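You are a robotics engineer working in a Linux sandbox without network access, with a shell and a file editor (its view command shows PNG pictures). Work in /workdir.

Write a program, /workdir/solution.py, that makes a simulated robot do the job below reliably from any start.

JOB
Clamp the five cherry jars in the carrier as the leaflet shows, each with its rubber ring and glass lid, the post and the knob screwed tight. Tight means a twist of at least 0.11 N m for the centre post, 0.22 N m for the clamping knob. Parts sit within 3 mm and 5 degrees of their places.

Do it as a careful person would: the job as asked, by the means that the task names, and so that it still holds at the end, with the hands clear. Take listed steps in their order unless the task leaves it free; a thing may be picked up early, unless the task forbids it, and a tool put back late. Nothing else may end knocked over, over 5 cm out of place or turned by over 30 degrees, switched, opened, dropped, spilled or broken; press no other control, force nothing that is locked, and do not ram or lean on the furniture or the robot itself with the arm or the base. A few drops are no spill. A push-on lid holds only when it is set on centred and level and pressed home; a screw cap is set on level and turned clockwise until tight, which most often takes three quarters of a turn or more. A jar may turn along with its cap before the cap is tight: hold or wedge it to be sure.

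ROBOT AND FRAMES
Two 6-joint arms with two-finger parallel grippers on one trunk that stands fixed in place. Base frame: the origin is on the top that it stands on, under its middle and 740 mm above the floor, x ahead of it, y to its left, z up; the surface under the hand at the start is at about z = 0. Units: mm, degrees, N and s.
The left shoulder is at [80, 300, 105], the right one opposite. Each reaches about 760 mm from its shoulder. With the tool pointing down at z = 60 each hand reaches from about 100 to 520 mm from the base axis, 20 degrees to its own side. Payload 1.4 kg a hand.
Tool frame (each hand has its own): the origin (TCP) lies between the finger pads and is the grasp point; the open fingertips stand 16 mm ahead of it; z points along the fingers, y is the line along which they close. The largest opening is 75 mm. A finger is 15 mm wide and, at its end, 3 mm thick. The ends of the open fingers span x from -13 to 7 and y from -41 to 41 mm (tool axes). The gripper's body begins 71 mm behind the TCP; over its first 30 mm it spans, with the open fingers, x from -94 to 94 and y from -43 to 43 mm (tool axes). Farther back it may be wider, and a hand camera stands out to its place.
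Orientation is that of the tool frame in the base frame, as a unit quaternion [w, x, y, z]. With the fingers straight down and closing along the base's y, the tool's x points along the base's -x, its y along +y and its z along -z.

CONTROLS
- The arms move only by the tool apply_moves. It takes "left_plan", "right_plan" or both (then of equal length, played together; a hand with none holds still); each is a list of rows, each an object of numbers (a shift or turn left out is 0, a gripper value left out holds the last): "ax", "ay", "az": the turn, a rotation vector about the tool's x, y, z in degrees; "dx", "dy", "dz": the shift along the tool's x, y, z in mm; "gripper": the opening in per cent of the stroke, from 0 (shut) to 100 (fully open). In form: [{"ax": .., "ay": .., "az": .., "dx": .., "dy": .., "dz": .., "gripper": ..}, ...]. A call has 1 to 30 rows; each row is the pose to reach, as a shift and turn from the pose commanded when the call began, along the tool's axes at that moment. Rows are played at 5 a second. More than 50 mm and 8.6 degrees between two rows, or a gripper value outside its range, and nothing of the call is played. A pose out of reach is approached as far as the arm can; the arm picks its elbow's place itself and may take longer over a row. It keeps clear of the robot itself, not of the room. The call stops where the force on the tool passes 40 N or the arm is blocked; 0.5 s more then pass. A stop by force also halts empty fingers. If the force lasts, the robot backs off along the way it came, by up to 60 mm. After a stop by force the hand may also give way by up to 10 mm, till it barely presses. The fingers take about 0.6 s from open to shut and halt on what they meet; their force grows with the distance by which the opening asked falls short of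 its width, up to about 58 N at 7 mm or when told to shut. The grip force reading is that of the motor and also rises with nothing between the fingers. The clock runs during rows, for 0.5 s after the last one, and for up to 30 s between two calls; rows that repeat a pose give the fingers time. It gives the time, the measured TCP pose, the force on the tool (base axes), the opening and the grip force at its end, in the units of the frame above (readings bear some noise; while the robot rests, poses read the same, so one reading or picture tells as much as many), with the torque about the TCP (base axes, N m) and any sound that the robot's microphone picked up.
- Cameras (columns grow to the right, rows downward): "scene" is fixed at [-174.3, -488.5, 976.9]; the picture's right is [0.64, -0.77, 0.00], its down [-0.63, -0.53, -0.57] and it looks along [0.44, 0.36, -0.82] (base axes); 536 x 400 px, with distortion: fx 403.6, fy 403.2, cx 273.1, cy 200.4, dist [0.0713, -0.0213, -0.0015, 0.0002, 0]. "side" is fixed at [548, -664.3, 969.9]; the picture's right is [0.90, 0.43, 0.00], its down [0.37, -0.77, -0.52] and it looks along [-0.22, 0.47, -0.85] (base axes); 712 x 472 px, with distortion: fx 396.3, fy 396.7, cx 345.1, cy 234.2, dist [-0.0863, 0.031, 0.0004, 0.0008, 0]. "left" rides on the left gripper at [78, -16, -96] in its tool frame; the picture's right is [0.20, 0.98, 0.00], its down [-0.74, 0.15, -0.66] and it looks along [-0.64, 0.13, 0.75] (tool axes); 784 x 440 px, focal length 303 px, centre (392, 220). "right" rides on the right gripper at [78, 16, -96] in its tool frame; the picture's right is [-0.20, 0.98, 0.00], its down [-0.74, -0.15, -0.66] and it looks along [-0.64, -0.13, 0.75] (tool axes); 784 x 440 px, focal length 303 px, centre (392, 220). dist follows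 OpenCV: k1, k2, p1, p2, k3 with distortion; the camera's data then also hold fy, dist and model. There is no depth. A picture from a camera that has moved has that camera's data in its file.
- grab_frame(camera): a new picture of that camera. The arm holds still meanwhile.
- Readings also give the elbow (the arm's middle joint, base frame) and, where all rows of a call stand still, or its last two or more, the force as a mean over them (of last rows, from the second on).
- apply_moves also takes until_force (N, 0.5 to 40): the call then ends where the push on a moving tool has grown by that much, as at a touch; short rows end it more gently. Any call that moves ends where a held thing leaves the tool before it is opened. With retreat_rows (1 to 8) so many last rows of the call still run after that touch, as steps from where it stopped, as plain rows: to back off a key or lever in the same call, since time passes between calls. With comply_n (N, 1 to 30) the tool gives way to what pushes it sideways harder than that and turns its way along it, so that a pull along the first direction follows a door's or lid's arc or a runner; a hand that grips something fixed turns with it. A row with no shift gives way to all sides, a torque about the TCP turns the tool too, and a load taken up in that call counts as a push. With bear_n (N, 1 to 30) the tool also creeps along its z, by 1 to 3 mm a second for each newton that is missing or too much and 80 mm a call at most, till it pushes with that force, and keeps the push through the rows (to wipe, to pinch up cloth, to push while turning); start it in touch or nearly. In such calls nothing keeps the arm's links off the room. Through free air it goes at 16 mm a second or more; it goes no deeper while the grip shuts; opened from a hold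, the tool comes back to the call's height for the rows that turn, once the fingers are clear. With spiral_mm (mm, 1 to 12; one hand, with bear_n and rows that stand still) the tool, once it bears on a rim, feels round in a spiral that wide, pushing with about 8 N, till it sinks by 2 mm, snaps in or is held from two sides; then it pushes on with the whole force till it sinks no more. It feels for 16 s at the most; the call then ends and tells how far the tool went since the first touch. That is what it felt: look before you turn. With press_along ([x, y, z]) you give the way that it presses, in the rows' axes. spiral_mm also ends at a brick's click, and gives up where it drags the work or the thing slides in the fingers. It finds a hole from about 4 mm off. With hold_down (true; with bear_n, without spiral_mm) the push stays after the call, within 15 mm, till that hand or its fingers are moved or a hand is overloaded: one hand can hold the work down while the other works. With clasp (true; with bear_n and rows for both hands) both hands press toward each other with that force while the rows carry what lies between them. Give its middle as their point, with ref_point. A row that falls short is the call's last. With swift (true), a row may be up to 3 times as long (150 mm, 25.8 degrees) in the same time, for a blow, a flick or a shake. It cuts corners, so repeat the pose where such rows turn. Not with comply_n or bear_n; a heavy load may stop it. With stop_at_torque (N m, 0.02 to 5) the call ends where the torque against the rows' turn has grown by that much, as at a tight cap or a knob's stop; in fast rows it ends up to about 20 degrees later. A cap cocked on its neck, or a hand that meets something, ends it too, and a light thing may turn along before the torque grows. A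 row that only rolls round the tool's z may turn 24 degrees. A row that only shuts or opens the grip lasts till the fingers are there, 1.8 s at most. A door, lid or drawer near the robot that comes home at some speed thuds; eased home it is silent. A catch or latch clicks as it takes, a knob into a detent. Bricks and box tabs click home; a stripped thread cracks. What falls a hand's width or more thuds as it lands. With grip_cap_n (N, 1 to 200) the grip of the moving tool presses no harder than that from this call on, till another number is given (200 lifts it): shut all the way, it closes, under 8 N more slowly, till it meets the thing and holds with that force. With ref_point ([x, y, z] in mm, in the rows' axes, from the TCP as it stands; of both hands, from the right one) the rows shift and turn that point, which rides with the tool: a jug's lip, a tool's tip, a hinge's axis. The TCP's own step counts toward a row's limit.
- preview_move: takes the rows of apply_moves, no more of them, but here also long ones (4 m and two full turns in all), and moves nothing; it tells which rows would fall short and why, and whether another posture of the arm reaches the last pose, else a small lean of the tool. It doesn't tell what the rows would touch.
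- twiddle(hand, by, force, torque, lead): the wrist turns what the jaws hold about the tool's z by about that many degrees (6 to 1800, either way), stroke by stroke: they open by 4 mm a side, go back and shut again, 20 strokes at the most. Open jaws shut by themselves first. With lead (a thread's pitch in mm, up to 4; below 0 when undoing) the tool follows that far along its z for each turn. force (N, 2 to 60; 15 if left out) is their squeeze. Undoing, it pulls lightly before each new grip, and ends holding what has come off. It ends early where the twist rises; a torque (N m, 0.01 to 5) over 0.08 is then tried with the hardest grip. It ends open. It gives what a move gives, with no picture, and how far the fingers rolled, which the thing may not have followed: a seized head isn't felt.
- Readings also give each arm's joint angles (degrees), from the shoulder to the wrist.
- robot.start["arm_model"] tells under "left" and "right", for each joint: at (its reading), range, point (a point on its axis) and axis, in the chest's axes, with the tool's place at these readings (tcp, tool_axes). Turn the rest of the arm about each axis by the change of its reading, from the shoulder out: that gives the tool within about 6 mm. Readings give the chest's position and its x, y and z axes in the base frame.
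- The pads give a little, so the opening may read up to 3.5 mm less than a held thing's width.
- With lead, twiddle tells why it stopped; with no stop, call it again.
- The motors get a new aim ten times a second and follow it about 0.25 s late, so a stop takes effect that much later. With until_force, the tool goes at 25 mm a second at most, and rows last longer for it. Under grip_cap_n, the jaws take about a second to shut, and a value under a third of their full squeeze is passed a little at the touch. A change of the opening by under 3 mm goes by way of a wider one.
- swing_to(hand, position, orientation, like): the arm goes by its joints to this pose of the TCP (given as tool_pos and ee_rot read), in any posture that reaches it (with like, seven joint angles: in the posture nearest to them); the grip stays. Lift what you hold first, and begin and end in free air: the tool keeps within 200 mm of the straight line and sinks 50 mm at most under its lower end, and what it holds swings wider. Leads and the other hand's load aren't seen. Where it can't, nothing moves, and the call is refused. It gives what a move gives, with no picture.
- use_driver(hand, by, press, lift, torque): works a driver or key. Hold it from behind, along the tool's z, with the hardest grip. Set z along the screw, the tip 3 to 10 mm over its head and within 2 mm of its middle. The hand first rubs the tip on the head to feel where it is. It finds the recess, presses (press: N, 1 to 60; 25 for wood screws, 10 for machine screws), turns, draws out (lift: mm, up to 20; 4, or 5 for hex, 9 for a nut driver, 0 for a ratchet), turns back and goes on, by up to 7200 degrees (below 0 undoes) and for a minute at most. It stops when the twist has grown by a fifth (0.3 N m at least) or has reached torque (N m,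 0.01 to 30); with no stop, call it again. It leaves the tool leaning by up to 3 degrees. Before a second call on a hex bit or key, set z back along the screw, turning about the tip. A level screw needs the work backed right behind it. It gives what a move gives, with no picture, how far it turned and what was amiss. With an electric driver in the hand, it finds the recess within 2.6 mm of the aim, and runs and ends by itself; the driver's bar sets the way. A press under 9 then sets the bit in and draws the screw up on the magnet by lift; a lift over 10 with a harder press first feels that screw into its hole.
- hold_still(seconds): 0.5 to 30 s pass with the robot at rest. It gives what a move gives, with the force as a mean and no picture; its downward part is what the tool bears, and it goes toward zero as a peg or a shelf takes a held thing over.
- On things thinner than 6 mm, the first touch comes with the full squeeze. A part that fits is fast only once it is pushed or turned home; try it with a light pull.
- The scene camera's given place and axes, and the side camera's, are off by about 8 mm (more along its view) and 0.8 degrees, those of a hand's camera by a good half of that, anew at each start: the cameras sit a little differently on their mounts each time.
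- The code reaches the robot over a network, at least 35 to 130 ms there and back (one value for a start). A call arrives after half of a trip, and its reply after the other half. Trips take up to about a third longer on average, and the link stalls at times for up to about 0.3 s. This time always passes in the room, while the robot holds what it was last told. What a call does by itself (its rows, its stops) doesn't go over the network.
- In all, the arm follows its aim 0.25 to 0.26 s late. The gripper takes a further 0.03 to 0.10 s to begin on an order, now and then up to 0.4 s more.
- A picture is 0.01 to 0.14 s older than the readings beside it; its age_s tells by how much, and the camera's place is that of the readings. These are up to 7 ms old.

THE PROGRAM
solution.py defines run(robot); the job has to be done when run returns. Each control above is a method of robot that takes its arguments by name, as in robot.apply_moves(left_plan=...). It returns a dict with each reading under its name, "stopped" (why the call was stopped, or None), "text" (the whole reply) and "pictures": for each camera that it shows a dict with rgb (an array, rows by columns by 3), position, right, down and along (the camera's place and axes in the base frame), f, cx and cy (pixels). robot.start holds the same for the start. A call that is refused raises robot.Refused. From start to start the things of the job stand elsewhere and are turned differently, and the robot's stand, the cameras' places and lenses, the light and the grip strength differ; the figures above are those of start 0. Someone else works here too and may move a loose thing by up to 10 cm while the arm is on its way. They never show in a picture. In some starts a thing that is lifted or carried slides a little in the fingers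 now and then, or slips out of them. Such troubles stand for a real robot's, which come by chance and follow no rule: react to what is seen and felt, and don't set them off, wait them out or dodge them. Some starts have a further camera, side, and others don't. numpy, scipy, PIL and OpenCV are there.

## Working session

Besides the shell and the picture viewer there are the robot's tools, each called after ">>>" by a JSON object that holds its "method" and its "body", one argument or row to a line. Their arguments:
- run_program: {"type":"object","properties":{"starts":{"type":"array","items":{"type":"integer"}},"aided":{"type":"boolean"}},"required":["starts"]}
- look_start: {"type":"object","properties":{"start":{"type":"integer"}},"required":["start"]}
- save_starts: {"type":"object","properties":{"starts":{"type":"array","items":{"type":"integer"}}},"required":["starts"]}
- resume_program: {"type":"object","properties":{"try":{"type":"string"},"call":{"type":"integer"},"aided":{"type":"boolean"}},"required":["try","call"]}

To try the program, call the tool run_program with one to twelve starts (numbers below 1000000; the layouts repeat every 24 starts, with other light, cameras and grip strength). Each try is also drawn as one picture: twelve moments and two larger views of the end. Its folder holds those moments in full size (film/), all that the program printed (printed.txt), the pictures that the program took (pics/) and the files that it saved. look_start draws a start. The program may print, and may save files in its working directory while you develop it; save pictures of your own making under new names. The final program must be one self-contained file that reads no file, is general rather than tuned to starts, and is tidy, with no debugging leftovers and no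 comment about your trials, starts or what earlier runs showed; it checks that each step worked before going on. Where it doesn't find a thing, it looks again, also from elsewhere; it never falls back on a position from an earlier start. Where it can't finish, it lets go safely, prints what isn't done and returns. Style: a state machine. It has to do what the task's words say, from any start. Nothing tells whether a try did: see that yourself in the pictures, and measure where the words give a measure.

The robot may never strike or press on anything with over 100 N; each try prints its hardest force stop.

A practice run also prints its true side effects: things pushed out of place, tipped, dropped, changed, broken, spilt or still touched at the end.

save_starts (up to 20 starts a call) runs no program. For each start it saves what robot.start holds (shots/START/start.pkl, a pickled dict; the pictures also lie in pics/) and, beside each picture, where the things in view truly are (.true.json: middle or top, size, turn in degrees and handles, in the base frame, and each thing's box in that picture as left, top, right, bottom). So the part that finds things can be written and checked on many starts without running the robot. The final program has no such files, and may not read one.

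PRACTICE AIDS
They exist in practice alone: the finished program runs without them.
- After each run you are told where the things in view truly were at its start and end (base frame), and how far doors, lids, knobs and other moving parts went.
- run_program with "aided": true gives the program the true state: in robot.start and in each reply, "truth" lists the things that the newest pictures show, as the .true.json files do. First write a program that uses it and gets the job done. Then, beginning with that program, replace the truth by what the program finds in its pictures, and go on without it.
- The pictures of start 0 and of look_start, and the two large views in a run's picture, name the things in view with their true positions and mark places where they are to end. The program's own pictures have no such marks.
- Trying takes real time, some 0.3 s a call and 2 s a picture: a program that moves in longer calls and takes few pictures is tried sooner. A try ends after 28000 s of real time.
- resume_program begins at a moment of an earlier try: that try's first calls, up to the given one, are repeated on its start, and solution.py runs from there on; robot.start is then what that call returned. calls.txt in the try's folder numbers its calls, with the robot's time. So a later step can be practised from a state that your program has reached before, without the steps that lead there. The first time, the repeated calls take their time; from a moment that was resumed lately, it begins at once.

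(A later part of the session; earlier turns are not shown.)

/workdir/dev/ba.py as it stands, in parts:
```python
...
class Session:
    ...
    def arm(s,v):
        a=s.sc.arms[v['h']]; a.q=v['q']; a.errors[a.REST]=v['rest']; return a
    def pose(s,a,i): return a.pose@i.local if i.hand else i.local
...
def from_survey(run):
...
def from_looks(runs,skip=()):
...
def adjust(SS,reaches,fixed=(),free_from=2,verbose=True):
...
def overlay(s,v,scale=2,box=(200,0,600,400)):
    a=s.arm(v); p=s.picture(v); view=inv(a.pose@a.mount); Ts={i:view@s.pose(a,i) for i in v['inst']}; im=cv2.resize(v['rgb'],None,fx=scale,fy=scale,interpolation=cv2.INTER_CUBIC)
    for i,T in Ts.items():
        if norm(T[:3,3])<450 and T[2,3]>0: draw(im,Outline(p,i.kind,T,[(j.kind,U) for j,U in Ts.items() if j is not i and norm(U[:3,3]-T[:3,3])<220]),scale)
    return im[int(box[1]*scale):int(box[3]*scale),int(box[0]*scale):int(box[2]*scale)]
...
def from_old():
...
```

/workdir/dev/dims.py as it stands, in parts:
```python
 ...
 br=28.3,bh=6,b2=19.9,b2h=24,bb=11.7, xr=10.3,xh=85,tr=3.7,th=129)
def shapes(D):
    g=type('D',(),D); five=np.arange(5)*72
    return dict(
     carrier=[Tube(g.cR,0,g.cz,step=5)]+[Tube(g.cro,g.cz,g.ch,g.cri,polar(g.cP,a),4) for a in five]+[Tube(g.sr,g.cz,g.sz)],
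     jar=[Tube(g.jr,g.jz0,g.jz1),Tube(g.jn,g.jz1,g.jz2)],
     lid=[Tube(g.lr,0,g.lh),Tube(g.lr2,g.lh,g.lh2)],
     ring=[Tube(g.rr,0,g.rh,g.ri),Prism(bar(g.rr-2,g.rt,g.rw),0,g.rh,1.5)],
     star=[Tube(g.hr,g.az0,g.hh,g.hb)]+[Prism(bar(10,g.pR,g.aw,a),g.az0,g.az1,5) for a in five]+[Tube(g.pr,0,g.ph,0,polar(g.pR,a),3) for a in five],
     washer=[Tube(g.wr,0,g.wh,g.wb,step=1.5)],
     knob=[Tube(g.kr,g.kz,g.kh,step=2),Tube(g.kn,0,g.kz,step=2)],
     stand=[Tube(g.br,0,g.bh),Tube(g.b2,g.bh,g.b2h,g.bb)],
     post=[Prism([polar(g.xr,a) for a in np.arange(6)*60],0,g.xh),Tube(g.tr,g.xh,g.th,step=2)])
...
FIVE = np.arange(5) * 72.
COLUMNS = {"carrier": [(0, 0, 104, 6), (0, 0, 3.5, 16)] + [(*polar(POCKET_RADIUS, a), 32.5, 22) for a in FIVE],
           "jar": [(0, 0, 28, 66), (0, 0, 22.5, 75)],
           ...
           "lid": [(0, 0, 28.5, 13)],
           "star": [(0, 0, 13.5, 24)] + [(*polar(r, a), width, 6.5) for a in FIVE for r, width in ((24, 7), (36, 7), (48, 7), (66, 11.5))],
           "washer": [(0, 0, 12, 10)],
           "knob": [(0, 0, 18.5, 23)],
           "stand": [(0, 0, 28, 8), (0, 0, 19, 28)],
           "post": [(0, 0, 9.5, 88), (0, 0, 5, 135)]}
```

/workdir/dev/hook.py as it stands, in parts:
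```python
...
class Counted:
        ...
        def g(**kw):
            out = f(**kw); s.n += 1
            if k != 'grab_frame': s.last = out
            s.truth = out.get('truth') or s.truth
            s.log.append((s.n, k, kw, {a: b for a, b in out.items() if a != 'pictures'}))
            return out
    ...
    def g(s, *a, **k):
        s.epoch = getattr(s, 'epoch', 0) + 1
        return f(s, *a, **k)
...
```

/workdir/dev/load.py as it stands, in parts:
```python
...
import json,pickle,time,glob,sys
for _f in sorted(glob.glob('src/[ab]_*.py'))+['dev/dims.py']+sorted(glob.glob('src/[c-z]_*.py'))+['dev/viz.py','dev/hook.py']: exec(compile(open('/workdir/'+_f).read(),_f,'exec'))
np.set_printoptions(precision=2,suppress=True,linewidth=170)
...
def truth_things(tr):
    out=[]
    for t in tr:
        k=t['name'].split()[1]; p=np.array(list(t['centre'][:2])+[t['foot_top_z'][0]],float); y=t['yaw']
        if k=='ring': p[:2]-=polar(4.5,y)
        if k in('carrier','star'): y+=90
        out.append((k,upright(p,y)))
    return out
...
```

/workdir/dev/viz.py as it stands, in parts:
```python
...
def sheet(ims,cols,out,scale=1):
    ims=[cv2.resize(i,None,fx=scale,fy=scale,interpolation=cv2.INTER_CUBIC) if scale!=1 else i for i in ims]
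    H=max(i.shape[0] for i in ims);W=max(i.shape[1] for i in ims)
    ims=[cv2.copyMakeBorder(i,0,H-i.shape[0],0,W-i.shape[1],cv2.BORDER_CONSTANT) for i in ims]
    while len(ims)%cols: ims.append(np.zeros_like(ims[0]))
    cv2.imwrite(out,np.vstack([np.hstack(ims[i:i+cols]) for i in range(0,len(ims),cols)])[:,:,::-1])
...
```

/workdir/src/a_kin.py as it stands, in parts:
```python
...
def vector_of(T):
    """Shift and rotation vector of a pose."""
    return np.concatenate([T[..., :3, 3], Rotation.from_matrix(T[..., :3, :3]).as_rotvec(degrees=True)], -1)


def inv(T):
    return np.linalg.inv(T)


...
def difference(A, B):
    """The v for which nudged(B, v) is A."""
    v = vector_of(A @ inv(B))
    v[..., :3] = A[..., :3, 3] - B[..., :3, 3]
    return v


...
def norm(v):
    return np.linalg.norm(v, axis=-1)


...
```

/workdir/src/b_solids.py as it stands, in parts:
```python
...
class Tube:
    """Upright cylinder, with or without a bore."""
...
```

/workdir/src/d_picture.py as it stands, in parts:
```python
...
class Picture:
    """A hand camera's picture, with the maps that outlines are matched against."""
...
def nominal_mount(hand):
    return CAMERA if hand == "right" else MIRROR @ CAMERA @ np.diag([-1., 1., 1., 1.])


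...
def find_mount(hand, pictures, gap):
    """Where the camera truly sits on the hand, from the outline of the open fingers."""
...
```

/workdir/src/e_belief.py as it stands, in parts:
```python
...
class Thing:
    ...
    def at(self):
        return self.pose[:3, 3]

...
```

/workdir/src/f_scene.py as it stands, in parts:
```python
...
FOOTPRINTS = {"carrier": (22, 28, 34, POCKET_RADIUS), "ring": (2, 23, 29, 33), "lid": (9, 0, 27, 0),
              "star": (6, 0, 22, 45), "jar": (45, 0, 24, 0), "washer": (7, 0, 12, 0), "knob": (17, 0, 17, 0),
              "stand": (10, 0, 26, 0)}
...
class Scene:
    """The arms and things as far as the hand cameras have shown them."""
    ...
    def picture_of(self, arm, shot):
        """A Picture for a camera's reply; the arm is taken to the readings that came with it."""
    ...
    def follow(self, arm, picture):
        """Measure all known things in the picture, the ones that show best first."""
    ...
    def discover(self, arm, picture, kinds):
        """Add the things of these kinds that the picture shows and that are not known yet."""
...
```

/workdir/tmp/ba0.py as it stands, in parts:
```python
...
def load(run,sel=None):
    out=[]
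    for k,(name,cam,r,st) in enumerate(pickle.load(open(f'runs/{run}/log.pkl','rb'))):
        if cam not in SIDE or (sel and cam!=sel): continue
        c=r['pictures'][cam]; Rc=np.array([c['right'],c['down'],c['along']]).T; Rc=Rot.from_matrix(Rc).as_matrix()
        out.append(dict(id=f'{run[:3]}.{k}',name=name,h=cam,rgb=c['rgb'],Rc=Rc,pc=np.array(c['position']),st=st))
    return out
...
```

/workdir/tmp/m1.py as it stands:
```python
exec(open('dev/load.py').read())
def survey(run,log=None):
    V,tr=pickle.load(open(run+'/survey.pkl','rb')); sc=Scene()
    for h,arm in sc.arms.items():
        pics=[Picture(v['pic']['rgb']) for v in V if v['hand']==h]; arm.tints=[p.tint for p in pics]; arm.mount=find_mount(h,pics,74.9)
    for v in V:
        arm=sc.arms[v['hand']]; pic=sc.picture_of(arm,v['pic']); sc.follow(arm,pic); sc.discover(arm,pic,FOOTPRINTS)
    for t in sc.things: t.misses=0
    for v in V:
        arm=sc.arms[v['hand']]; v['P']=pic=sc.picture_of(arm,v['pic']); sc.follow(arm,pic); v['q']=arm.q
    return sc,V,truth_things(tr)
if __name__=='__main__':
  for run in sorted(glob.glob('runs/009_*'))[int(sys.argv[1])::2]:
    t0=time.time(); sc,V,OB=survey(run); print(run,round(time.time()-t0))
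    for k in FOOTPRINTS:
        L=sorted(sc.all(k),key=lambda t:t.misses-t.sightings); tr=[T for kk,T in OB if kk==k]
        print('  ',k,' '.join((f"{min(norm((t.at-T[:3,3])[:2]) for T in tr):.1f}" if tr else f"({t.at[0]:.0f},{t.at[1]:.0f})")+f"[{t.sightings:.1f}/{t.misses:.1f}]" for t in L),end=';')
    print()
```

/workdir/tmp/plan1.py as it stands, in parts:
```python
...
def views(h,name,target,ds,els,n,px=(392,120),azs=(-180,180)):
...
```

View /workdir/tmp/a.png

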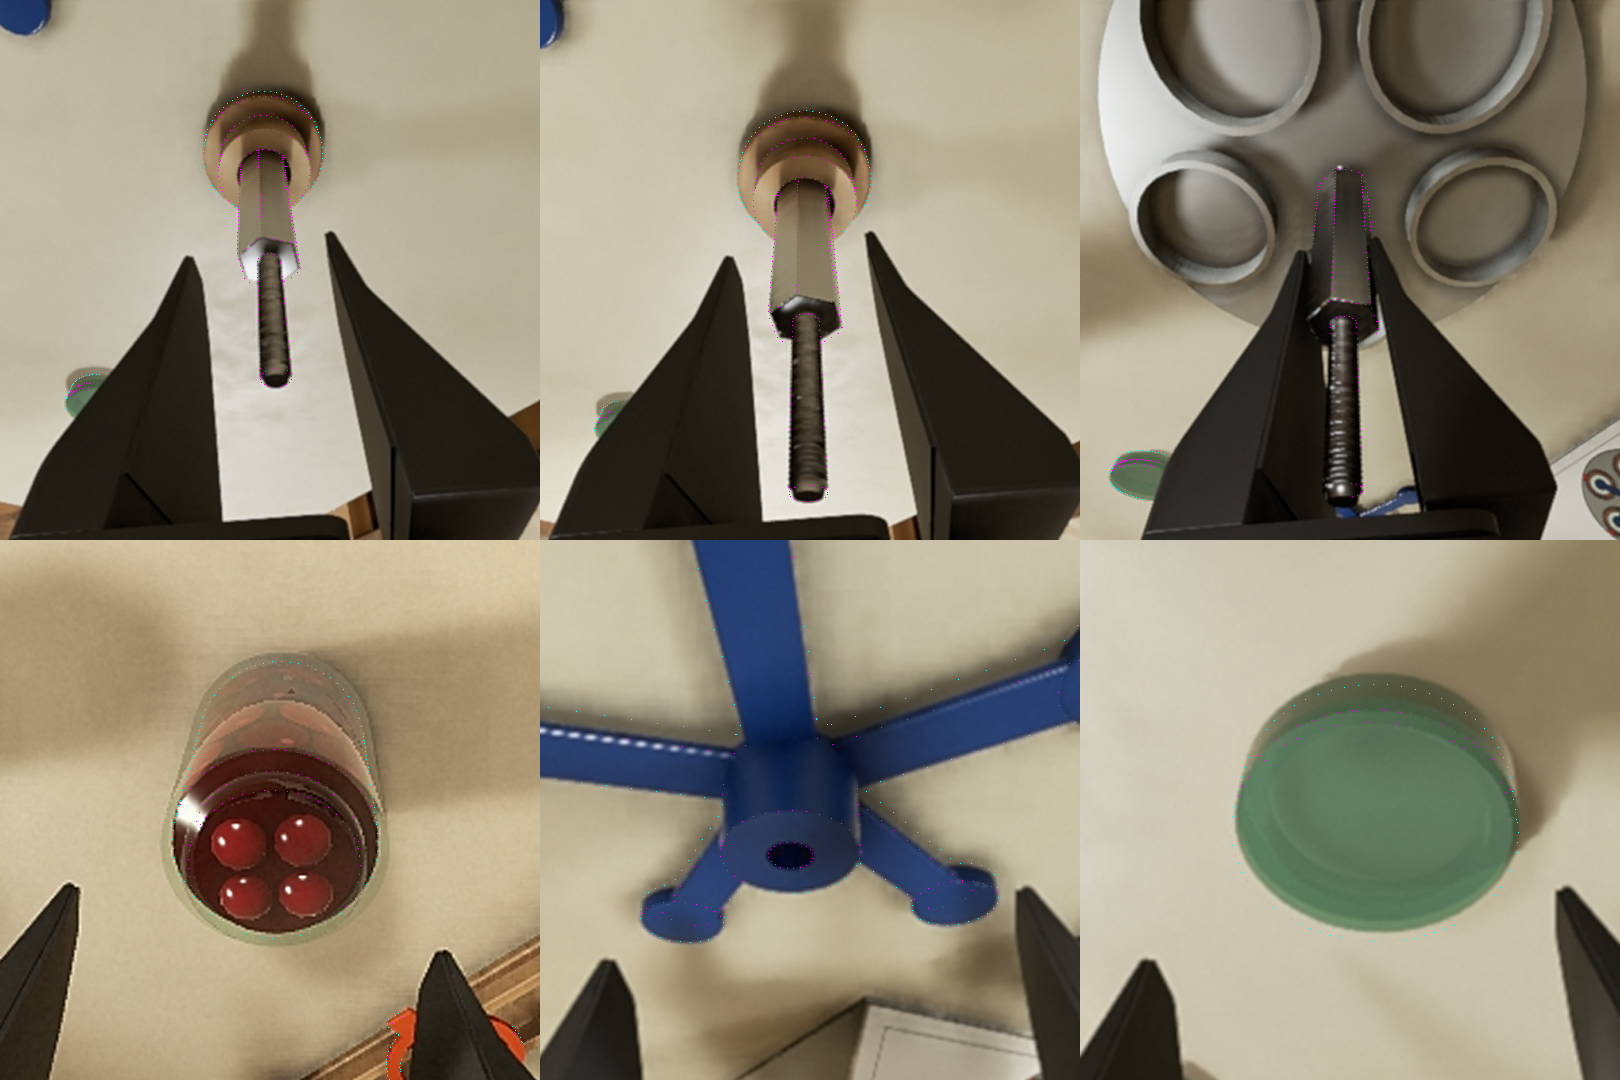

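```bash
cd /workdir && python - <<'E'
p='dev/dims.py'; s=open(p).read(); b=s.index('def shapes')
s='''DIM=dict(cR=103,cz=8.,cP=66,cri=29,cro=32.1,ch=22,sr=3.7,sz=14,
 jr=25.7,jz0=3,jz1=62,jn=20.7,jz2=71.3, lr=28.5,lh=9.5,lh2=13, rr=28.5,ri=23,rh=3,rt=37.5,rw=11.8,
 hr=14.1,hh=24,hb=4.5,aw=14,az0=3,az1=7,pR=66.1,pr=12,ph=7,pz=0.5, wr=12,wh=10,wb=4.2, kr=18.1,kz=12.6,kh=24,kn=10.7,
 br=28,bh=7,b2=20,b2h=24,bb=11.8, xr=10.5,xh=80,tr=3.7,th=125.5)
'''+s[b:]
s=s.replace("lid=[Tube(g.lr,0,g.lh),Tube(g.lr2,g.lh,g.lh2)]","lid=[Tube(g.lr,g.lh,g.lh2)]").replace("Tube(g.pr,0,g.ph,","Tube(g.pr,g.pz,g.ph,")
open(p,'w').write(s)
E
cat > tmp/b1.py <<'E'
exec(open('dev/ba.py').read())
SS=[from_survey(f'runs/009_start{n}') for n in (24,29,38,46)]+[from_old(),from_looks(['010'])]
for s in SS[-2:]:
  for i in s.inst:
    if i.kind=='post' and not i.hand: i.local[2,3]=i.prior[2,3]=7; i.sigma[2]=.05; i.local[:2,3]=[j for j in s.inst if j.kind=='stand'][0].local[:2,3]
adjust(SS,[5,4,3,3,2.5,2,2,2,1.5,1.5],fixed=('jz0',),free_from=3,verbose=False)
s=SS[-1]; ims=[overlay(s,s.views[i],1.35) for i in (6,)]; s=SS[-2]
for k,n in (('star',3),('lid',2)):
    d=lambda v:min(norm((inv(s.arm(v).pose@s.arm(v).mount)@i.local)[:3,3]-[0,-20,120]) for i in s.inst if i.kind==k)
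    for v in sorted(s.views,key=d)[:n]: ims.append(overlay(s,v,2.25,(272,10,512,250)))
sheet(ims,3,'tmp/a.png')
for i in SS[-1].inst+[i for i in s.inst if i.kind=='post']: print(i.kind,i.hand,vector_of(i.local))
E
time timeout 550 python tmp/b1.py
```

```text
cR=103.07(0.04) cz=7.88(0.05) cP=66.04(0.02) cri=29.00(0.01) cro=32.15(0.01) ch=21.87(0.05) sr=3.73(0.02) sz=14.21(0.08) jr=25.66(0.04) jz1=61.87(0.10) jn=20.96(0.04) jz2=71.32(0.11) lr=28.41(0.02) lh=8.55(0.08) lh2=12.37(0.07) rr=28.52(0.02) ri=22.95(0.02) rh=2.98(0.02) rt=37.54(0.03) rw=11.68(0.04) hr=14.07(0.02) hh=24.05(0.06) hb=4.53(0.03) aw=13.80(0.03) az0=4.45(0.07) az1=6.56(0.06) pR=65.91(0.04) pr=11.76(0.02) ph=6.76(0.06) pz=1.64(0.07) wr=11.94(0.03) wh=9.97(0.05) wb=4.11(0.04) kr=18.23(0.04) kz=12.77(0.06) kh=23.92(0.07) kn=10.69(0.05) br=27.73(0.06) bh=7.09(0.10) b2=19.92(0.04) b2h=24.00(0.10) bb=11.69(0.05) xr=10.49(0.02) xh=79.06(0.12) tr=3.63(0.02) th=123.65(0.14)
lid None [ 184.86 -497.12   -0.     -0.     -0.      0.11]
post None [ 413.61 -490.31    7.07    0.09    0.05  -13.26]
lid None [ 275.11 -351.51   -0.01   -0.      0.01    0.03]
stand None [ 413.51 -490.53   -0.01   -0.      0.      0.03]
lid None [ 163.3  -370.59   -0.01    0.01    0.02    0.03]
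washer None [ 349.57 -284.36   -0.      0.     -0.      0.2 ]
post right [  -2.99   -0.09   69.95 -160.09  -82.12    1.02]
lid None [ 150.38 -226.14    0.01   -0.01   -0.01    0.01]
ring None [495.8   72.37  16.     0.    -0.   175.53]
carrier None [302.38 -49.78  -0.     0.02  -0.     9.4 ]
post None [ 414.06 -492.71    6.98   -0.     -0.01  -12.74]
real	2m5.855s
user	2m4.284s
sys	0m0.500s
```

View /workdir/tmp/a.png

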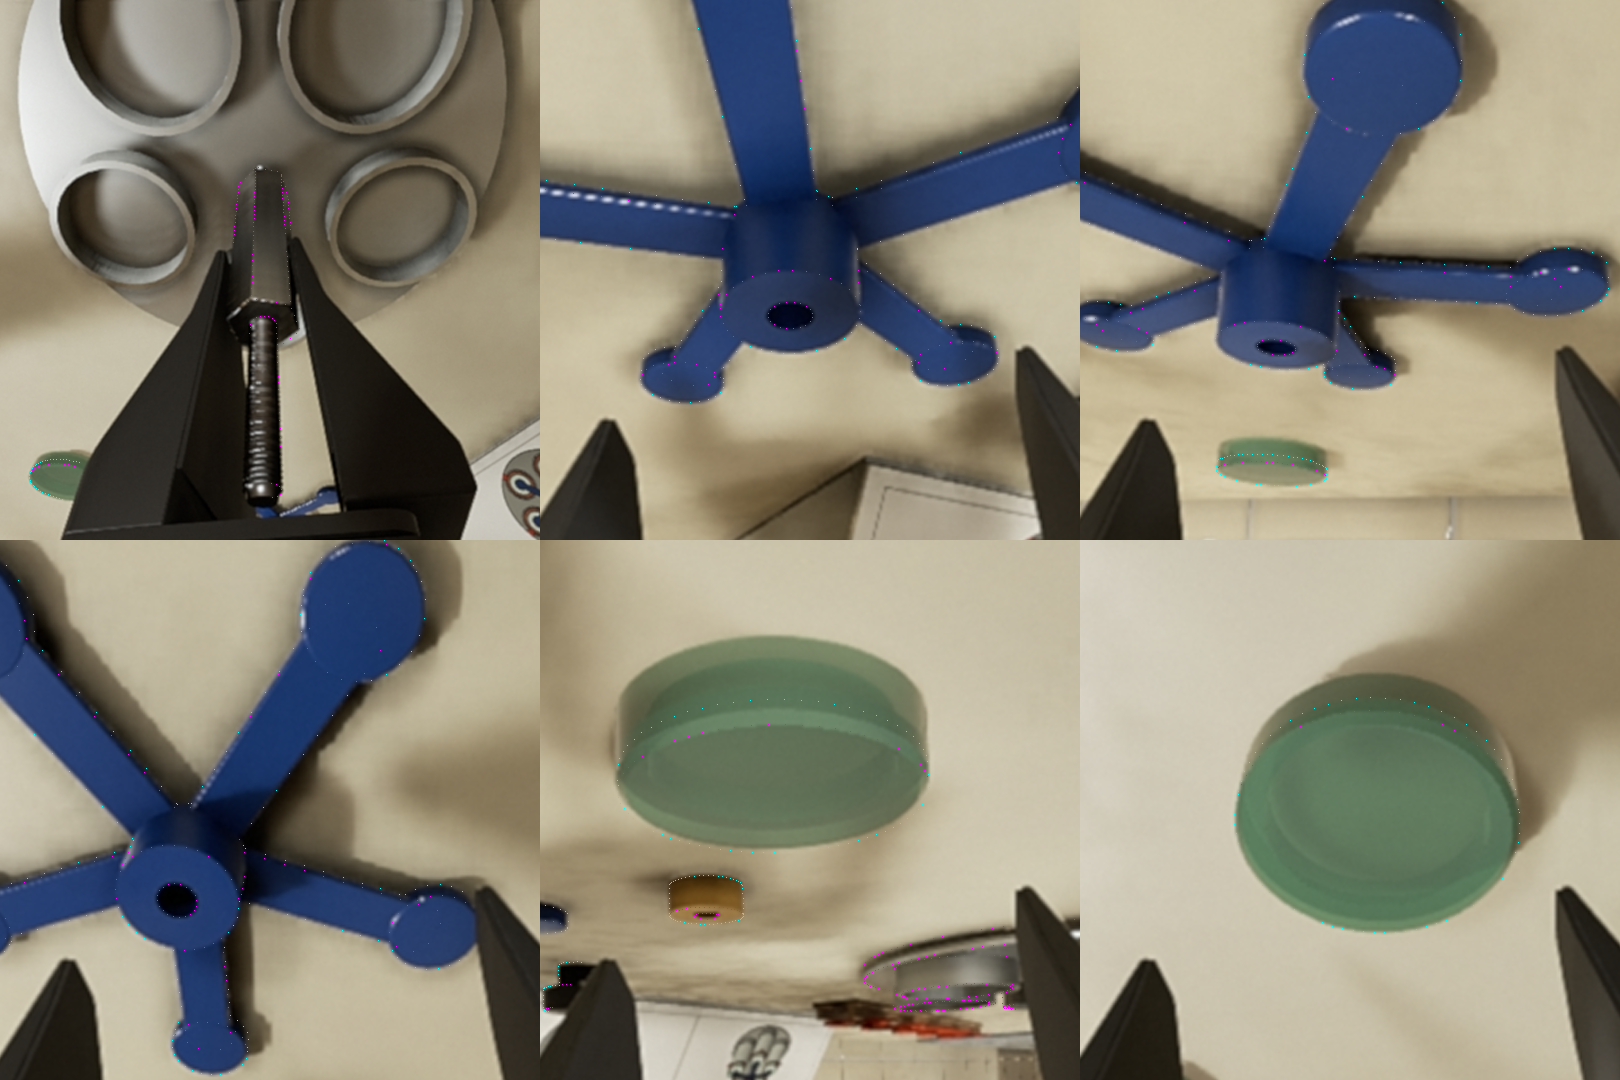

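```bash
cd /workdir && python - <<'E'
p='dev/dims.py'; s=open(p).read(); b=s.index('def shapes')
s='''DIM=dict(cR=103,cz=8.,cP=66,cri=29,cro=32.1,ch=22,sr=3.7,sz=14.2,
 jr=25.7,jz0=3,jz1=62,jn=21,jz2=71.3, lr=28.5,lh2=13, rr=28.5,ri=23,rh=3,rt=37.5,rw=11.7,
 hr=14.05,hh=24,hb=4.5,aw=13.8,az0=4.3,az1=6.7,pR=66,pr=11.8,ph=6.8,pz=1.5, wr=12,wh=10,wb=4.1, kr=18.2,kz=12.7,kh=24,kn=10.7,
 br=27.8,bh=7,b2=20,b2h=24,bb=11.7, xr=10.5,xh=79,tr=3.65,th=123.7)
'''+s[b:]
s=s.replace("lid=[Tube(g.lr,g.lh,g.lh2)]","lid=[Tube(g.lr,0,g.lh2)]")
s=s.replace('(0, 0, 104, 6), (0, 0, 3.5, 16)','(0, 0, 103, 8), (0, 0, 4, 14.5)').replace('(0, 0, 9.5, 88), (0, 0, 5, 135)','(0, 0, 10.5, 79), (0, 0, 5, 124)').replace('(0, 0, 28, 8), (0, 0, 19, 28)','(0, 0, 28, 7), (0, 0, 20, 24)').replace('(0, 0, 18.5, 23)','(0, 0, 18.5, 24)').replace('(0, 0, 13.5, 24)','(0, 0, 14, 24)').replace('width, 6.5)','width, 7)')
open(p,'w').write(s)
E
(timeout 400 python tmp/m1.py 0 > tmp/o0.txt & timeout 400 python tmp/m1.py 1 > tmp/o1.txt; wait); cat tmp/o0.txt tmp/o1.txt
```

```text
runs/009_start24 24
   carrier 4.6[7.6/2.4];   ring 3.7[7.9/0.0] 3.1[7.6/0.0] 4.3[7.4/0.0] 4.7[6.7/0.0] 4.4[5.4/0.0];   lid 1.5[5.2/0.0] 1.9[4.8/0.0] 1.9[3.8/0.0] 3.8[3.7/0.0] 0.8[2.1/0.0];   star (468,-347)[7.7/0.0];   jar 3.7[3.8/0.0] 6.0[2.7/0.0] 3.8[2.6/0.0] 4.0[1.4/0.0] 3.2[1.1/0.0] 3.9[0.6/0.0];   washer (350,-288)[8.1/0.0] (735,-79)[0.9/0.3] (512,704)[0.4/0.9] (503,75)[0.7/1.2];   knob (500,-220)[4.5/0.0] (243,403)[0.4/0.3];   stand (413,-495)[5.0/0.0] (501,-222)[0.9/0.3];
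runs/009_start28 23
   carrier 3.7[11.6/0.0];   ring 3.2[7.9/0.0] 3.6[6.8/0.0] 3.4[6.3/0.0] 4.0[5.9/0.0] 3.7[5.9/0.0] 119.0[0.2/0.0] 815.0[0.2/0.9];   lid 3.5[5.6/0.0] 4.5[5.6/0.0] 3.9[4.9/0.0] 3.7[5.1/0.3] 4.8[4.0/0.0];   star (598,-231)[5.5/0.0];   jar 3.8[3.7/0.0] 3.6[2.0/0.0] 2.5[2.2/0.3] 3.3[1.8/0.0] 8.6[0.7/0.0];   washer (419,-156)[8.0/0.0] (713,-14)[1.2/0.3] (592,756)[0.2/0.3] (491,88)[0.4/1.2];   knob (474,-80)[7.0/0.0] (628,-228)[0.2/0.6] (518,-796)[0.1/0.6];   stand (477,-462)[5.0/0.0] (218,-120)[0.3/1.8];
runs/009_start30 25
   carrier 0.7[4.9/0.0];   ring 1.0[4.4/0.0] 16.1[4.5/1.5] 20.4[3.5/0.6] 13.8[4.4/1.5] 19.2[4.1/1.5] 23.2[0.2/1.2] 840.7[0.2/1.2];   lid 0.9[9.6/0.0] 0.7[7.9/0.0] 0.9[7.2/0.0] 1.6[7.0/0.3] 0.9[6.6/0.0];   star (463,-16)[6.2/0.0];   jar 0.3[2.6/0.0] 0.5[2.5/0.0] 1.2[1.1/0.0] 1.2[0.8/0.0] 25.2[2.0/1.2];   washer (500,147)[6.0/0.0] (737,215)[0.8/0.3] (536,-141)[0.3/0.0] (485,364)[0.5/0.6];   knob (420,194)[7.4/0.0] (174,439)[0.4/0.0] (128,637)[0.3/0.0] (728,72)[0.4/0.3] (490,-518)[0.7/0.9] (480,336)[0.2/1.2];   stand (524,-163)[2.9/0.0];
runs/009_start37 25
   carrier 3.4[4.9/0.0];   ring 3.5[9.0/0.0] 3.6[8.6/0.0] 3.3[7.5/0.0] 3.3[7.5/0.0] 3.3[5.6/0.0];   lid 4.9[5.1/0.0] 4.3[3.8/0.0] 4.0[3.2/0.0] 4.6[1.9/0.0] 2.4[1.1/0.0];   star (456,-583)[5.7/0.0];   jar 3.2[6.3/0.0] 2.3[4.3/0.0] 5.0[4.1/0.0] 1.7[3.5/0.0] 7.0[3.1/0.3] 77.8[0.1/2.1];   washer (377,-470)[10.2/0.0] (717,-367)[1.3/0.3] (646,-309)[0.9/0.3] (733,-177)[0.4/0.3];   knob (416,-339)[7.7/0.0] (104,210)[0.3/1.2];   stand (462,-719)[2.5/0.0] (416,-342)[0.9/0.6] (477,35)[0.3/1.2] (340,-41)[0.8/1.8];
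runs/009_start40 24
   carrier 4.8[10.1/0.6];   ring 7.2[7.1/0.0] 5.8[6.7/0.0] 6.9[6.7/0.0] 6.7[6.4/0.0] 7.1[5.7/0.0];   lid 4.5[7.2/0.0] 2.7[7.2/0.3] 2.7[5.8/0.0] 2.0[5.7/0.0] 3.0[4.1/0.0];   star (438,-230)[5.9/0.0];   jar 6.5[3.9/0.0] 5.8[2.0/0.0] 8.4[1.8/0.0] 7.5[1.8/0.0] 6.0[0.6/0.0] 8.1[0.8/0.3];   washer (469,-105)[6.3/0.3] (738,67)[0.8/0.3] (617,-16)[0.4/1.5];   knob (248,-115)[8.5/0.0] (729,-83)[0.3/0.0];   stand (508,-404)[4.8/0.0] (249,-118)[0.5/0.9];
runs/009_start44 25
   carrier 5.1[6.2/1.5];   ring 0.6[8.5/0.0] 0.6[7.1/0.0] 1.2[6.8/0.0] 0.1[6.7/0.0] 1.0[6.7/0.0] 855.4[0.1/1.2];   lid 3.0[10.9/0.0] 3.2[7.6/0.0] 4.3[5.6/0.0] 4.5[4.2/0.0] 4.0[4.0/0.0];   star (467,-123)[6.0/0.0];   jar 1.0[3.6/0.0] 0.5[2.4/0.0] 1.7[2.0/0.0] 0.8[1.9/0.0] 1.6[1.7/0.0] 0.7[1.4/0.0] 1.3[0.3/0.0];   washer (412,13)[8.1/0.0] (730,143)[1.1/0.0] (563,-616)[0.3/1.2];   knob (355,-61)[11.1/0.0] (758,-112)[0.4/0.3];   stand (383,-292)[5.3/0.0] (539,-687)[0.2/0.9] (394,311)[0.1/1.2];
runs/009_start27 25
   carrier 0.9[9.9/0.0];   ring 1.4[8.9/0.0] 2.0[8.6/0.0] 3.1[8.0/0.0] 1.9[6.4/0.0] 2.4[6.2/0.0] 311.1[0.1/1.5];   lid 1.3[8.2/0.0] 2.2[5.9/0.0] 1.0[5.9/0.0] 1.8[5.7/0.0] 3.1[5.5/0.0];   star (463,-372)[7.4/0.0];   jar 1.4[5.4/0.0] 1.1[4.4/0.0] 1.1[2.8/0.0] 1.0[2.7/0.0] 2.6[2.2/0.0];   washer (436,-71)[8.0/0.0] (733,-143)[1.0/0.0] (248,159)[0.1/0.0] (420,90)[0.8/1.2] (420,167)[0.2/0.9] (505,646)[0.4/1.5];   knob (490,-65)[6.8/0.0] (717,-288)[0.7/0.3] (241,149)[0.5/0.3] (281,187)[0.1/0.3];   stand (403,-505)[3.5/0.0] (238,151)[0.2/0.0];
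runs/009_start29 26
   carrier 2.8[11.7/0.0];   ring 3.2[7.6/0.0] 3.3[7.5/0.0] 2.9[6.4/0.0] 2.6[6.3/0.0] 3.3[6.1/0.0] 386.9[0.1/0.9] 376.2[0.2/1.2];   lid 2.5[8.4/0.0] 2.0[6.1/0.0] 1.7[6.0/0.0] 2.4[4.7/0.0] 2.4[4.1/0.0];   star (466,-327)[7.5/0.0];   jar 2.2[4.6/0.0] 2.2[3.4/0.0] 3.1[2.5/0.0] 3.2[1.9/0.0] 2.7[1.0/0.0] 2.8[0.9/0.0];   washer (87,-81)[6.8/0.0] (734,-73)[1.1/0.3] (515,-54)[0.4/0.9] (529,675)[0.3/0.9];   knob (430,-203)[7.8/0.0] (727,-219)[0.4/0.3] (108,-210)[0.6/0.9] (78,126)[0.6/1.5];   stand (428,-466)[6.0/0.0];
runs/009_start33 26
   carrier 2.7[9.9/0.0];   ring 4.0[8.1/0.0] 3.8[7.6/0.0] 3.9[7.6/0.0] 4.8[7.3/0.0] 4.2[6.9/0.0];   lid 4.5[9.5/0.0] 5.5[6.7/0.0] 8.1[5.9/0.0] 9.0[4.9/0.0] 6.4[3.9/0.0];   star (517,-221)[6.5/0.3];   jar 3.0[3.8/0.0] 2.6[3.2/0.0] 3.4[3.1/0.0] 0.6[2.4/0.0] 0.5[2.2/0.0];   washer (409,-310)[8.4/0.0] (172,195)[0.2/0.9] (487,346)[0.4/1.2];   knob (370,-125)[4.2/0.9] (315,472)[0.3/0.0];   stand (433,-394)[6.6/0.0] (172,240)[0.8/0.9] (461,510)[0.4/1.2];
runs/009_start38 24
   carrier 8.9[5.6/0.0];   ring 1.7[7.0/0.0] 2.2[6.3/0.0] 3.9[5.6/0.0] 5.1[5.5/0.0] 6.4[5.4/0.0];   lid 12.0[8.8/0.0] 14.8[5.5/0.0] 18.2[3.0/0.0] 18.1[2.1/0.0] 13.8[2.0/0.0];   star (460,-621)[5.7/0.0];   jar 4.1[6.0/0.0] 6.3[4.8/0.0] 5.2[4.2/0.0] 5.6[3.8/0.0] 1.7[2.5/0.0];   washer (208,-600)[4.6/0.0] (748,-370)[1.1/0.3] (735,-431)[1.0/0.3] (265,29)[0.7/0.3] (331,408)[0.1/1.5];   knob (292,-499)[6.7/0.0] (731,-519)[1.0/0.3] (670,-90)[0.4/0.3] (247,-104)[0.7/1.5];   stand (410,-806)[1.1/0.3] (489,-236)[0.1/1.5] (277,44)[0.7/2.1];
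runs/009_start42 24
   carrier 2.7[9.6/0.0];   ring 1.5[8.8/0.0] 0.7[8.2/0.0] 1.2[7.8/0.0] 0.9[7.6/0.0] 0.8[6.2/0.0] 304.5[0.1/1.2];   lid 2.4[6.9/0.0] 2.6[5.9/0.0] 3.5[5.3/0.0] 5.2[3.9/0.0] 4.1[2.8/0.0];   star (471,-431)[7.3/0.0];   jar 1.8[5.2/0.0] 1.3[4.1/0.0] 2.4[3.5/0.0] 0.9[3.0/0.0] 1.2[2.8/0.0];   washer (240,-531)[5.6/0.0] (731,-195)[0.9/0.0] (670,-133)[0.6/0.9];   knob (362,-135)[10.8/0.0] (28,240)[0.5/0.9];   stand (403,-591)[3.2/0.3];
runs/009_start46 23
   carrier 2.0[12.7/0.0];   ring 3.6[8.3/0.0] 2.2[7.4/0.0] 2.3[7.3/0.0] 3.6[6.3/0.0] 2.4[5.8/0.0];   lid 1.7[8.9/0.0] 0.8[8.1/0.0] 0.6[6.2/0.0] 1.2[4.8/0.0] 0.5[3.7/0.0];   star 6.2[6.0/0.0];   jar 3.7[2.7/0.0] 2.5[2.0/0.0] 2.7[2.2/0.3] 2.6[0.8/0.0] 96.1[0.6/0.0];   washer (518,46)[8.4/0.0] (732,77)[1.0/0.3] (520,133)[0.3/0.6];   knob (490,-67)[5.5/0.0] (724,-74)[0.6/0.0] (136,428)[0.3/0.0];   stand (409,-401)[3.8/0.3];
```

```bash
cd /workdir && cat > tmp/m3.py <<'E'
exec(open('tmp/m1.py').read().split("if __name__")[0])
run='runs/009_start'+sys.argv[1]
V,tr=pickle.load(open(run+'/survey.pkl','rb')); sc=Scene(); OB=truth_things(tr); print(V[0]['pic']['f'],V[0]['pic']['cx'])
for h,arm in sc.arms.items():
    pics=[Picture(v['pic']['rgb']) for v in V if v['hand']==h]; arm.tints=[p.tint for p in pics]; arm.mount=find_mount(h,pics,74.9); print(difference(arm.mount,nominal_mount(h)))
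m0=Scene.measure
def err(t):
    L=[norm((t.at-T[:3,3])[:2]) for k,T in OB if k==t.kind]; return f'{min(L):.0f}' if L else f'({t.at[0]:.0f},{t.at[1]:.0f})'
def m(s,arm,pic,t,doubt=None):
    f=m0(s,arm,pic,t,doubt)
    if f.quality: print(f" {t.kind[:4]}{err(t)}{'+' if f.good else '-'}s{f.surprise:.1f}e{f.edge:.1f}a{f.agreement:.1f}",end='')
    return f
Scene.measure=m
for i,v in enumerate(V):
    print(i,end=''); arm=sc.arms[v['hand']]; pic=sc.picture_of(arm,v['pic']); sc.follow(arm,pic); print(' NEW',[t.kind[:4]+err(t) for t in sc.discover(arm,pic,FOOTPRINTS)])
E
timeout 200 python tmp/m3.py 30; timeout 200 python tmp/m3.py 38
```

```text
303.2 392.0
[ 0.13 -0.68  1.63  0.11  0.34 -0.08]
[-4.07 -4.31  3.13 -0.28  0.62  0.04]
0 NEW ['ring759']
1 NEW ['lid8', 'lid7', 'lid6', 'lid5', 'star(459,-21)', 'stan(518,-169)']
2 star(459,-21)+s2.4e0.7a0.8 lid3+s1.4e0.9a0.8 lid3+s1.0e0.9a0.7 lid3-s0.1e0.7a0.2 lid3+s0.3e0.8a0.7 stan(524,-167)-s1.1e0.8a0.6 NEW ['lid3', 'wash(500,144)', 'wash(735,211)', 'wash(535,-144)', 'knob(420,191)', 'knob(726,69)']
3 NEW ['ring1', 'ring1', 'ring1', 'ring1', 'jar2', 'jar3', 'knob(168,410)']
4 ring2+s1.3e0.7a0.9 ring1+s0.6e0.7a0.8 lid3+s0.9e0.9a0.6 star(463,-18)+s1.8e0.7a0.7 lid2+s1.2e0.9a0.8 knob(420,193)+s1.4e0.9a0.9 wash(500,146)+s0.9e0.8a0.9 jar1+s2.1e0.5a0.4 NEW ['lid4', 'lid7']
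5 ring2+s1.2e0.7a0.8 ring2+s0.9e0.7a0.8 ring1+s2.2e0.6a0.6 ring1+s0.3e0.8a0.8 lid2+s2.4e0.9a0.8 star(463,-17)+s0.8e0.7a0.8 knob(420,194)+s0.7e0.8a0.9 jar1+s1.8e0.7a0.8 wash(500,146)+s0.1e0.9a1.0 NEW ['carr0', 'ring1', 'lid1', 'jar1', 'wash(485,339)']
6 ring1+s1.6e0.7a0.7 ring1+s0.7e0.6a0.7 ring1+s0.3e0.7a0.8 ring0+s0.2e0.7a0.8 carr0+s0.7e0.7a0.8 jar0+s0.4e0.7a0.5 NEW ['ring0', 'lid2', 'jar1', 'jar1', 'wash(485,364)', 'knob(420,195)', 'knob(479,336)']
7 carr1+s1.2e0.7a0.8 ring1+s0.9e0.7a0.7 ring1+s0.6e0.8a0.8 ring0+s0.4e0.7a0.6 ring1+s0.9e0.7a0.7 ring0+s0.6e0.7a0.7 lid2+s1.2e0.9a0.7 jar2+s1.7e0.9a0.5 jar0+s1.7e0.7a0.5 wash(484,364)-s0.2e0.1a0.1 knob(479,336)-s0.2e0.4a0.1 jar1+s1.3e0.7a0.4 jar1+s0.4e0.6a0.5 NEW ['lid2', 'lid3']
8 ring1+s1.9e0.7a0.9 ring0+s0.7e0.7a0.8 ring1+s0.7e0.6a0.7 ring0+s0.9e0.6a0.7 ring2+s0.8e0.8a0.8 wash(484,364)-s0.6e0.1a0.1 knob(479,336)-s1.2e0.5a0.1 knob(169,410)-s0.3e-0.4a0.2 jar1+s0.7e0.8a0.4 jar1+s0.6e0.7a0.5 jar2+s0.8e0.7a0.4 jar3+s0.6e0.8a0.7 NEW ['knob(129,638)', 'knob(174,440)']
9 NEW ['ring19', 'ring22', 'ring26', 'ring29', 'ring33', 'jar33']
10 lid2+s0.5e0.9a0.9 lid3+s0.6e0.9a0.8 lid5+s1.8e1.0a0.9 star(461,-16)+s1.6e0.7a0.7 lid3+s0.7e0.9a0.8 carr2+s3.0e0.7a0.7 knob(419,194)+s1.4e0.9a0.8 wash(499,147)+s0.2e0.9a1.0 NEW []
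11 lid1+s2.9e0.9a0.7 lid1+s2.6e0.9a0.8 star(462,-16)+s2.0e0.7a0.8 lid3+s3.8e0.9a0.8 lid2+s3.1e0.9a0.7 lid2+s1.1e0.9a0.7 wash(535,-141)-s0.6e0.2a0.2 stan(523,-163)+s0.9e0.6a0.6 knob(727,72)-s0.1e0.1a0.0 NEW []
12 ring840-s2.8e0.2a0.2 NEW []
13 lid1+s0.9e0.8a0.7 lid2+s1.0e0.9a0.8 lid1+s0.5e0.9a0.8 star(462,-16)+s2.4e0.7a0.7 lid2+s2.0e0.9a0.8 wash(535,-141)-s0.2e-0.1a0.0 stan(524,-163)+s1.1e0.6a0.7 NEW ['lid2']
14 ring840-s3.1e0.2a0.1 lid2+s0.3e0.9a0.8 lid1+s0.6e0.8a0.6 lid1+s1.5e0.9a0.8 lid2+s1.2e0.9a0.8 star(462,-16)+s1.8e0.7a0.7 NEW ['knob(489,-517)']
15 knob(489,-517)-s0.8e0.0a0.1 NEW ['lid2', 'lid2', 'lid2']
16 lid2+s0.9e0.8a0.8 ring840-s1.9e-0.0a0.0 lid2+s0.5e0.8a0.7 NEW ['stan(522,-165)']
17 ring840-s3.6e0.1a0.1 knob(489,-518)-s1.1e0.2a0.2 NEW []
303.2 392.0
[ 1.21 -4.76 -2.63 -0.34  0.01  0.26]
[-3.6   3.15  2.1  -0.2  -0.1   0.14]
0 NEW []
1 NEW ['ring1', 'ring3', 'ring2', 'jar6', 'jar5', 'jar11', 'jar5', 'knob(233,-49)', 'stan(277,41)']
2 ring4+s3.5e0.7a0.8 ring4+s2.4e0.7a0.8 ring6+s1.5e0.7a0.8 knob(231,-56)-s0.2e0.3a0.2 stan(274,34)-s2.3e0.4a0.2 jar2+s0.2e0.7a0.4 jar5+s0.9e0.7a0.5 jar12+s2.7e0.6a0.5 jar10+s2.4e0.7a0.4 NEW ['ring5', 'jar5', 'stan(275,45)']
3 NEW []
4 ring5+s3.4e0.8a0.8 ring6+s0.6e0.7a0.8 jar6+s2.1e0.7a0.5 jar6+s1.2e0.7a0.5 stan(274,44)-s0.9e0.3a0.2 jar10+s2.7e0.6a0.4 jar10+s1.4e0.6a0.5 NEW []
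5 ring6+s1.5e0.7a0.7 jar6+s2.5e0.7a0.5 stan(273,45)-s1.2e0.2a0.1 jar6+s1.6e0.6a0.5 NEW []
6 NEW []
7 jar6+s1.6e0.5a0.5 stan(273,45)-s0.7e0.2a0.1 NEW ['lid20', 'jar10', 'jar6']
8 NEW []
9 jar12+s2.1e0.5a0.7 NEW ['knob(666,-92)']
10 ring5+s3.0e0.8a0.7 ring3+s2.4e0.8a0.7 knob(228,-53)-s0.7e-0.1a0.0 jar4+s2.2e0.8a0.8 jar6+s3.6e0.7a0.5 stan(276,43)-s1.0e0.1a0.1 jar3+s2.3e0.9a0.8 jar3+s1.6e0.8a0.2 knob(668,-93)-s1.8e0.6a0.0 jar7+s3.2e0.7a0.5 NEW ['knob(248,-77)']
11 ring5+s4.2e0.7a0.9 ring4+s0.5e0.7a0.9 ring2+s0.5e0.8a0.8 ring2+s0.6e0.8a0.8 knob(249,-77)-s0.6e-0.2a0.1 knob(669,-91)+s1.4e0.5a0.2 jar4+s1.5e0.8a0.6 jar1+s0.5e0.8a0.5 jar6+s1.3e0.7a0.3 stan(277,44)-s0.4e0.1a0.1 jar6+s2.1e0.7a0.5 jar2+s0.6e0.7a0.3 NEW ['ring7', 'wash(266,33)']
12 lid8+s2.6e0.9a0.8 NEW ['carr5', 'lid12', 'lid15', 'lid11', 'wash(211,-600)', 'knob(295,-499)']
13 carr6+s2.7e0.8a0.9 lid9+s1.2e0.9a0.8 ring6+s4.1e0.7a0.8 ring5+s0.6e0.7a0.8 ring4+s0.7e0.7a0.8 knob(249,-77)-s0.4e-0.0a0.0 wash(266,33)-s1.0e0.4a0.2 jar4+s1.4e0.7a0.6 jar6+s1.8e0.7a0.2 jar2+s0.8e0.6a0.5 stan(277,44)-s0.6e0.1a0.1 NEW ['jar8', 'wash(734,-429)', 'wash(265,30)']
14 lid11+s0.6e1.0a0.8 lid14+s0.9e0.9a0.7 carr8+s1.5e0.7a0.8 ring6+s1.1e0.7a0.7 ring5+s0.3e0.6a0.7 knob(293,-498)+s0.2e0.9a1.0 wash(209,-599)+s0.8e0.7a0.8 knob(249,-76)-s0.3e-0.1a0.1 jar4+s0.2e0.6a0.4 jar6+s1.0e0.8a0.2 NEW ['star(461,-620)', 'knob(248,-103)', 'stan(411,-805)']
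15 lid14+s1.4e1.0a0.7 lid17+s1.0e0.9a0.8 star(461,-620)+s0.7e0.7a0.8 lid11+s1.3e0.9a0.8 carr9+s2.8e0.7a0.8 wash(209,-599)+s0.9e0.9a0.8 knob(293,-498)+s0.2e0.9a0.9 stan(411,-805)+s0.8e0.6a0.7 NEW ['lid18', 'stan(490,-236)']
16 lid14+s1.3e0.8a0.6 carr8+s2.6e0.8a0.8 lid11+s0.4e0.9a0.9 star(462,-620)+s1.0e0.7a0.8 knob(293,-499)+s0.3e0.9a0.9 ring6+s0.3e0.6a0.6 knob(248,-104)-s0.1e0.2a0.1 stan(412,-805)-s0.7e0.7a0.6 jar4+s0.8e0.6a0.5 jar6-s2.0e0.4a0.5 stan(490,-236)-s0.5e0.3a0.3 NEW ['wash(331,408)']
17 lid11+s0.9e1.0a1.0 lid14+s0.8e0.9a0.7 star(462,-620)+s2.0e0.7a0.8 lid16+s0.7e0.9a0.6 lid13+s1.0e0.9a0.8 lid17+s2.6e0.9a0.7 wash(209,-600)+s0.9e0.8a0.5 wash(735,-430)-s0.3e0.2a0.1 NEW ['wash(749,-369)', 'knob(732,-518)']
```

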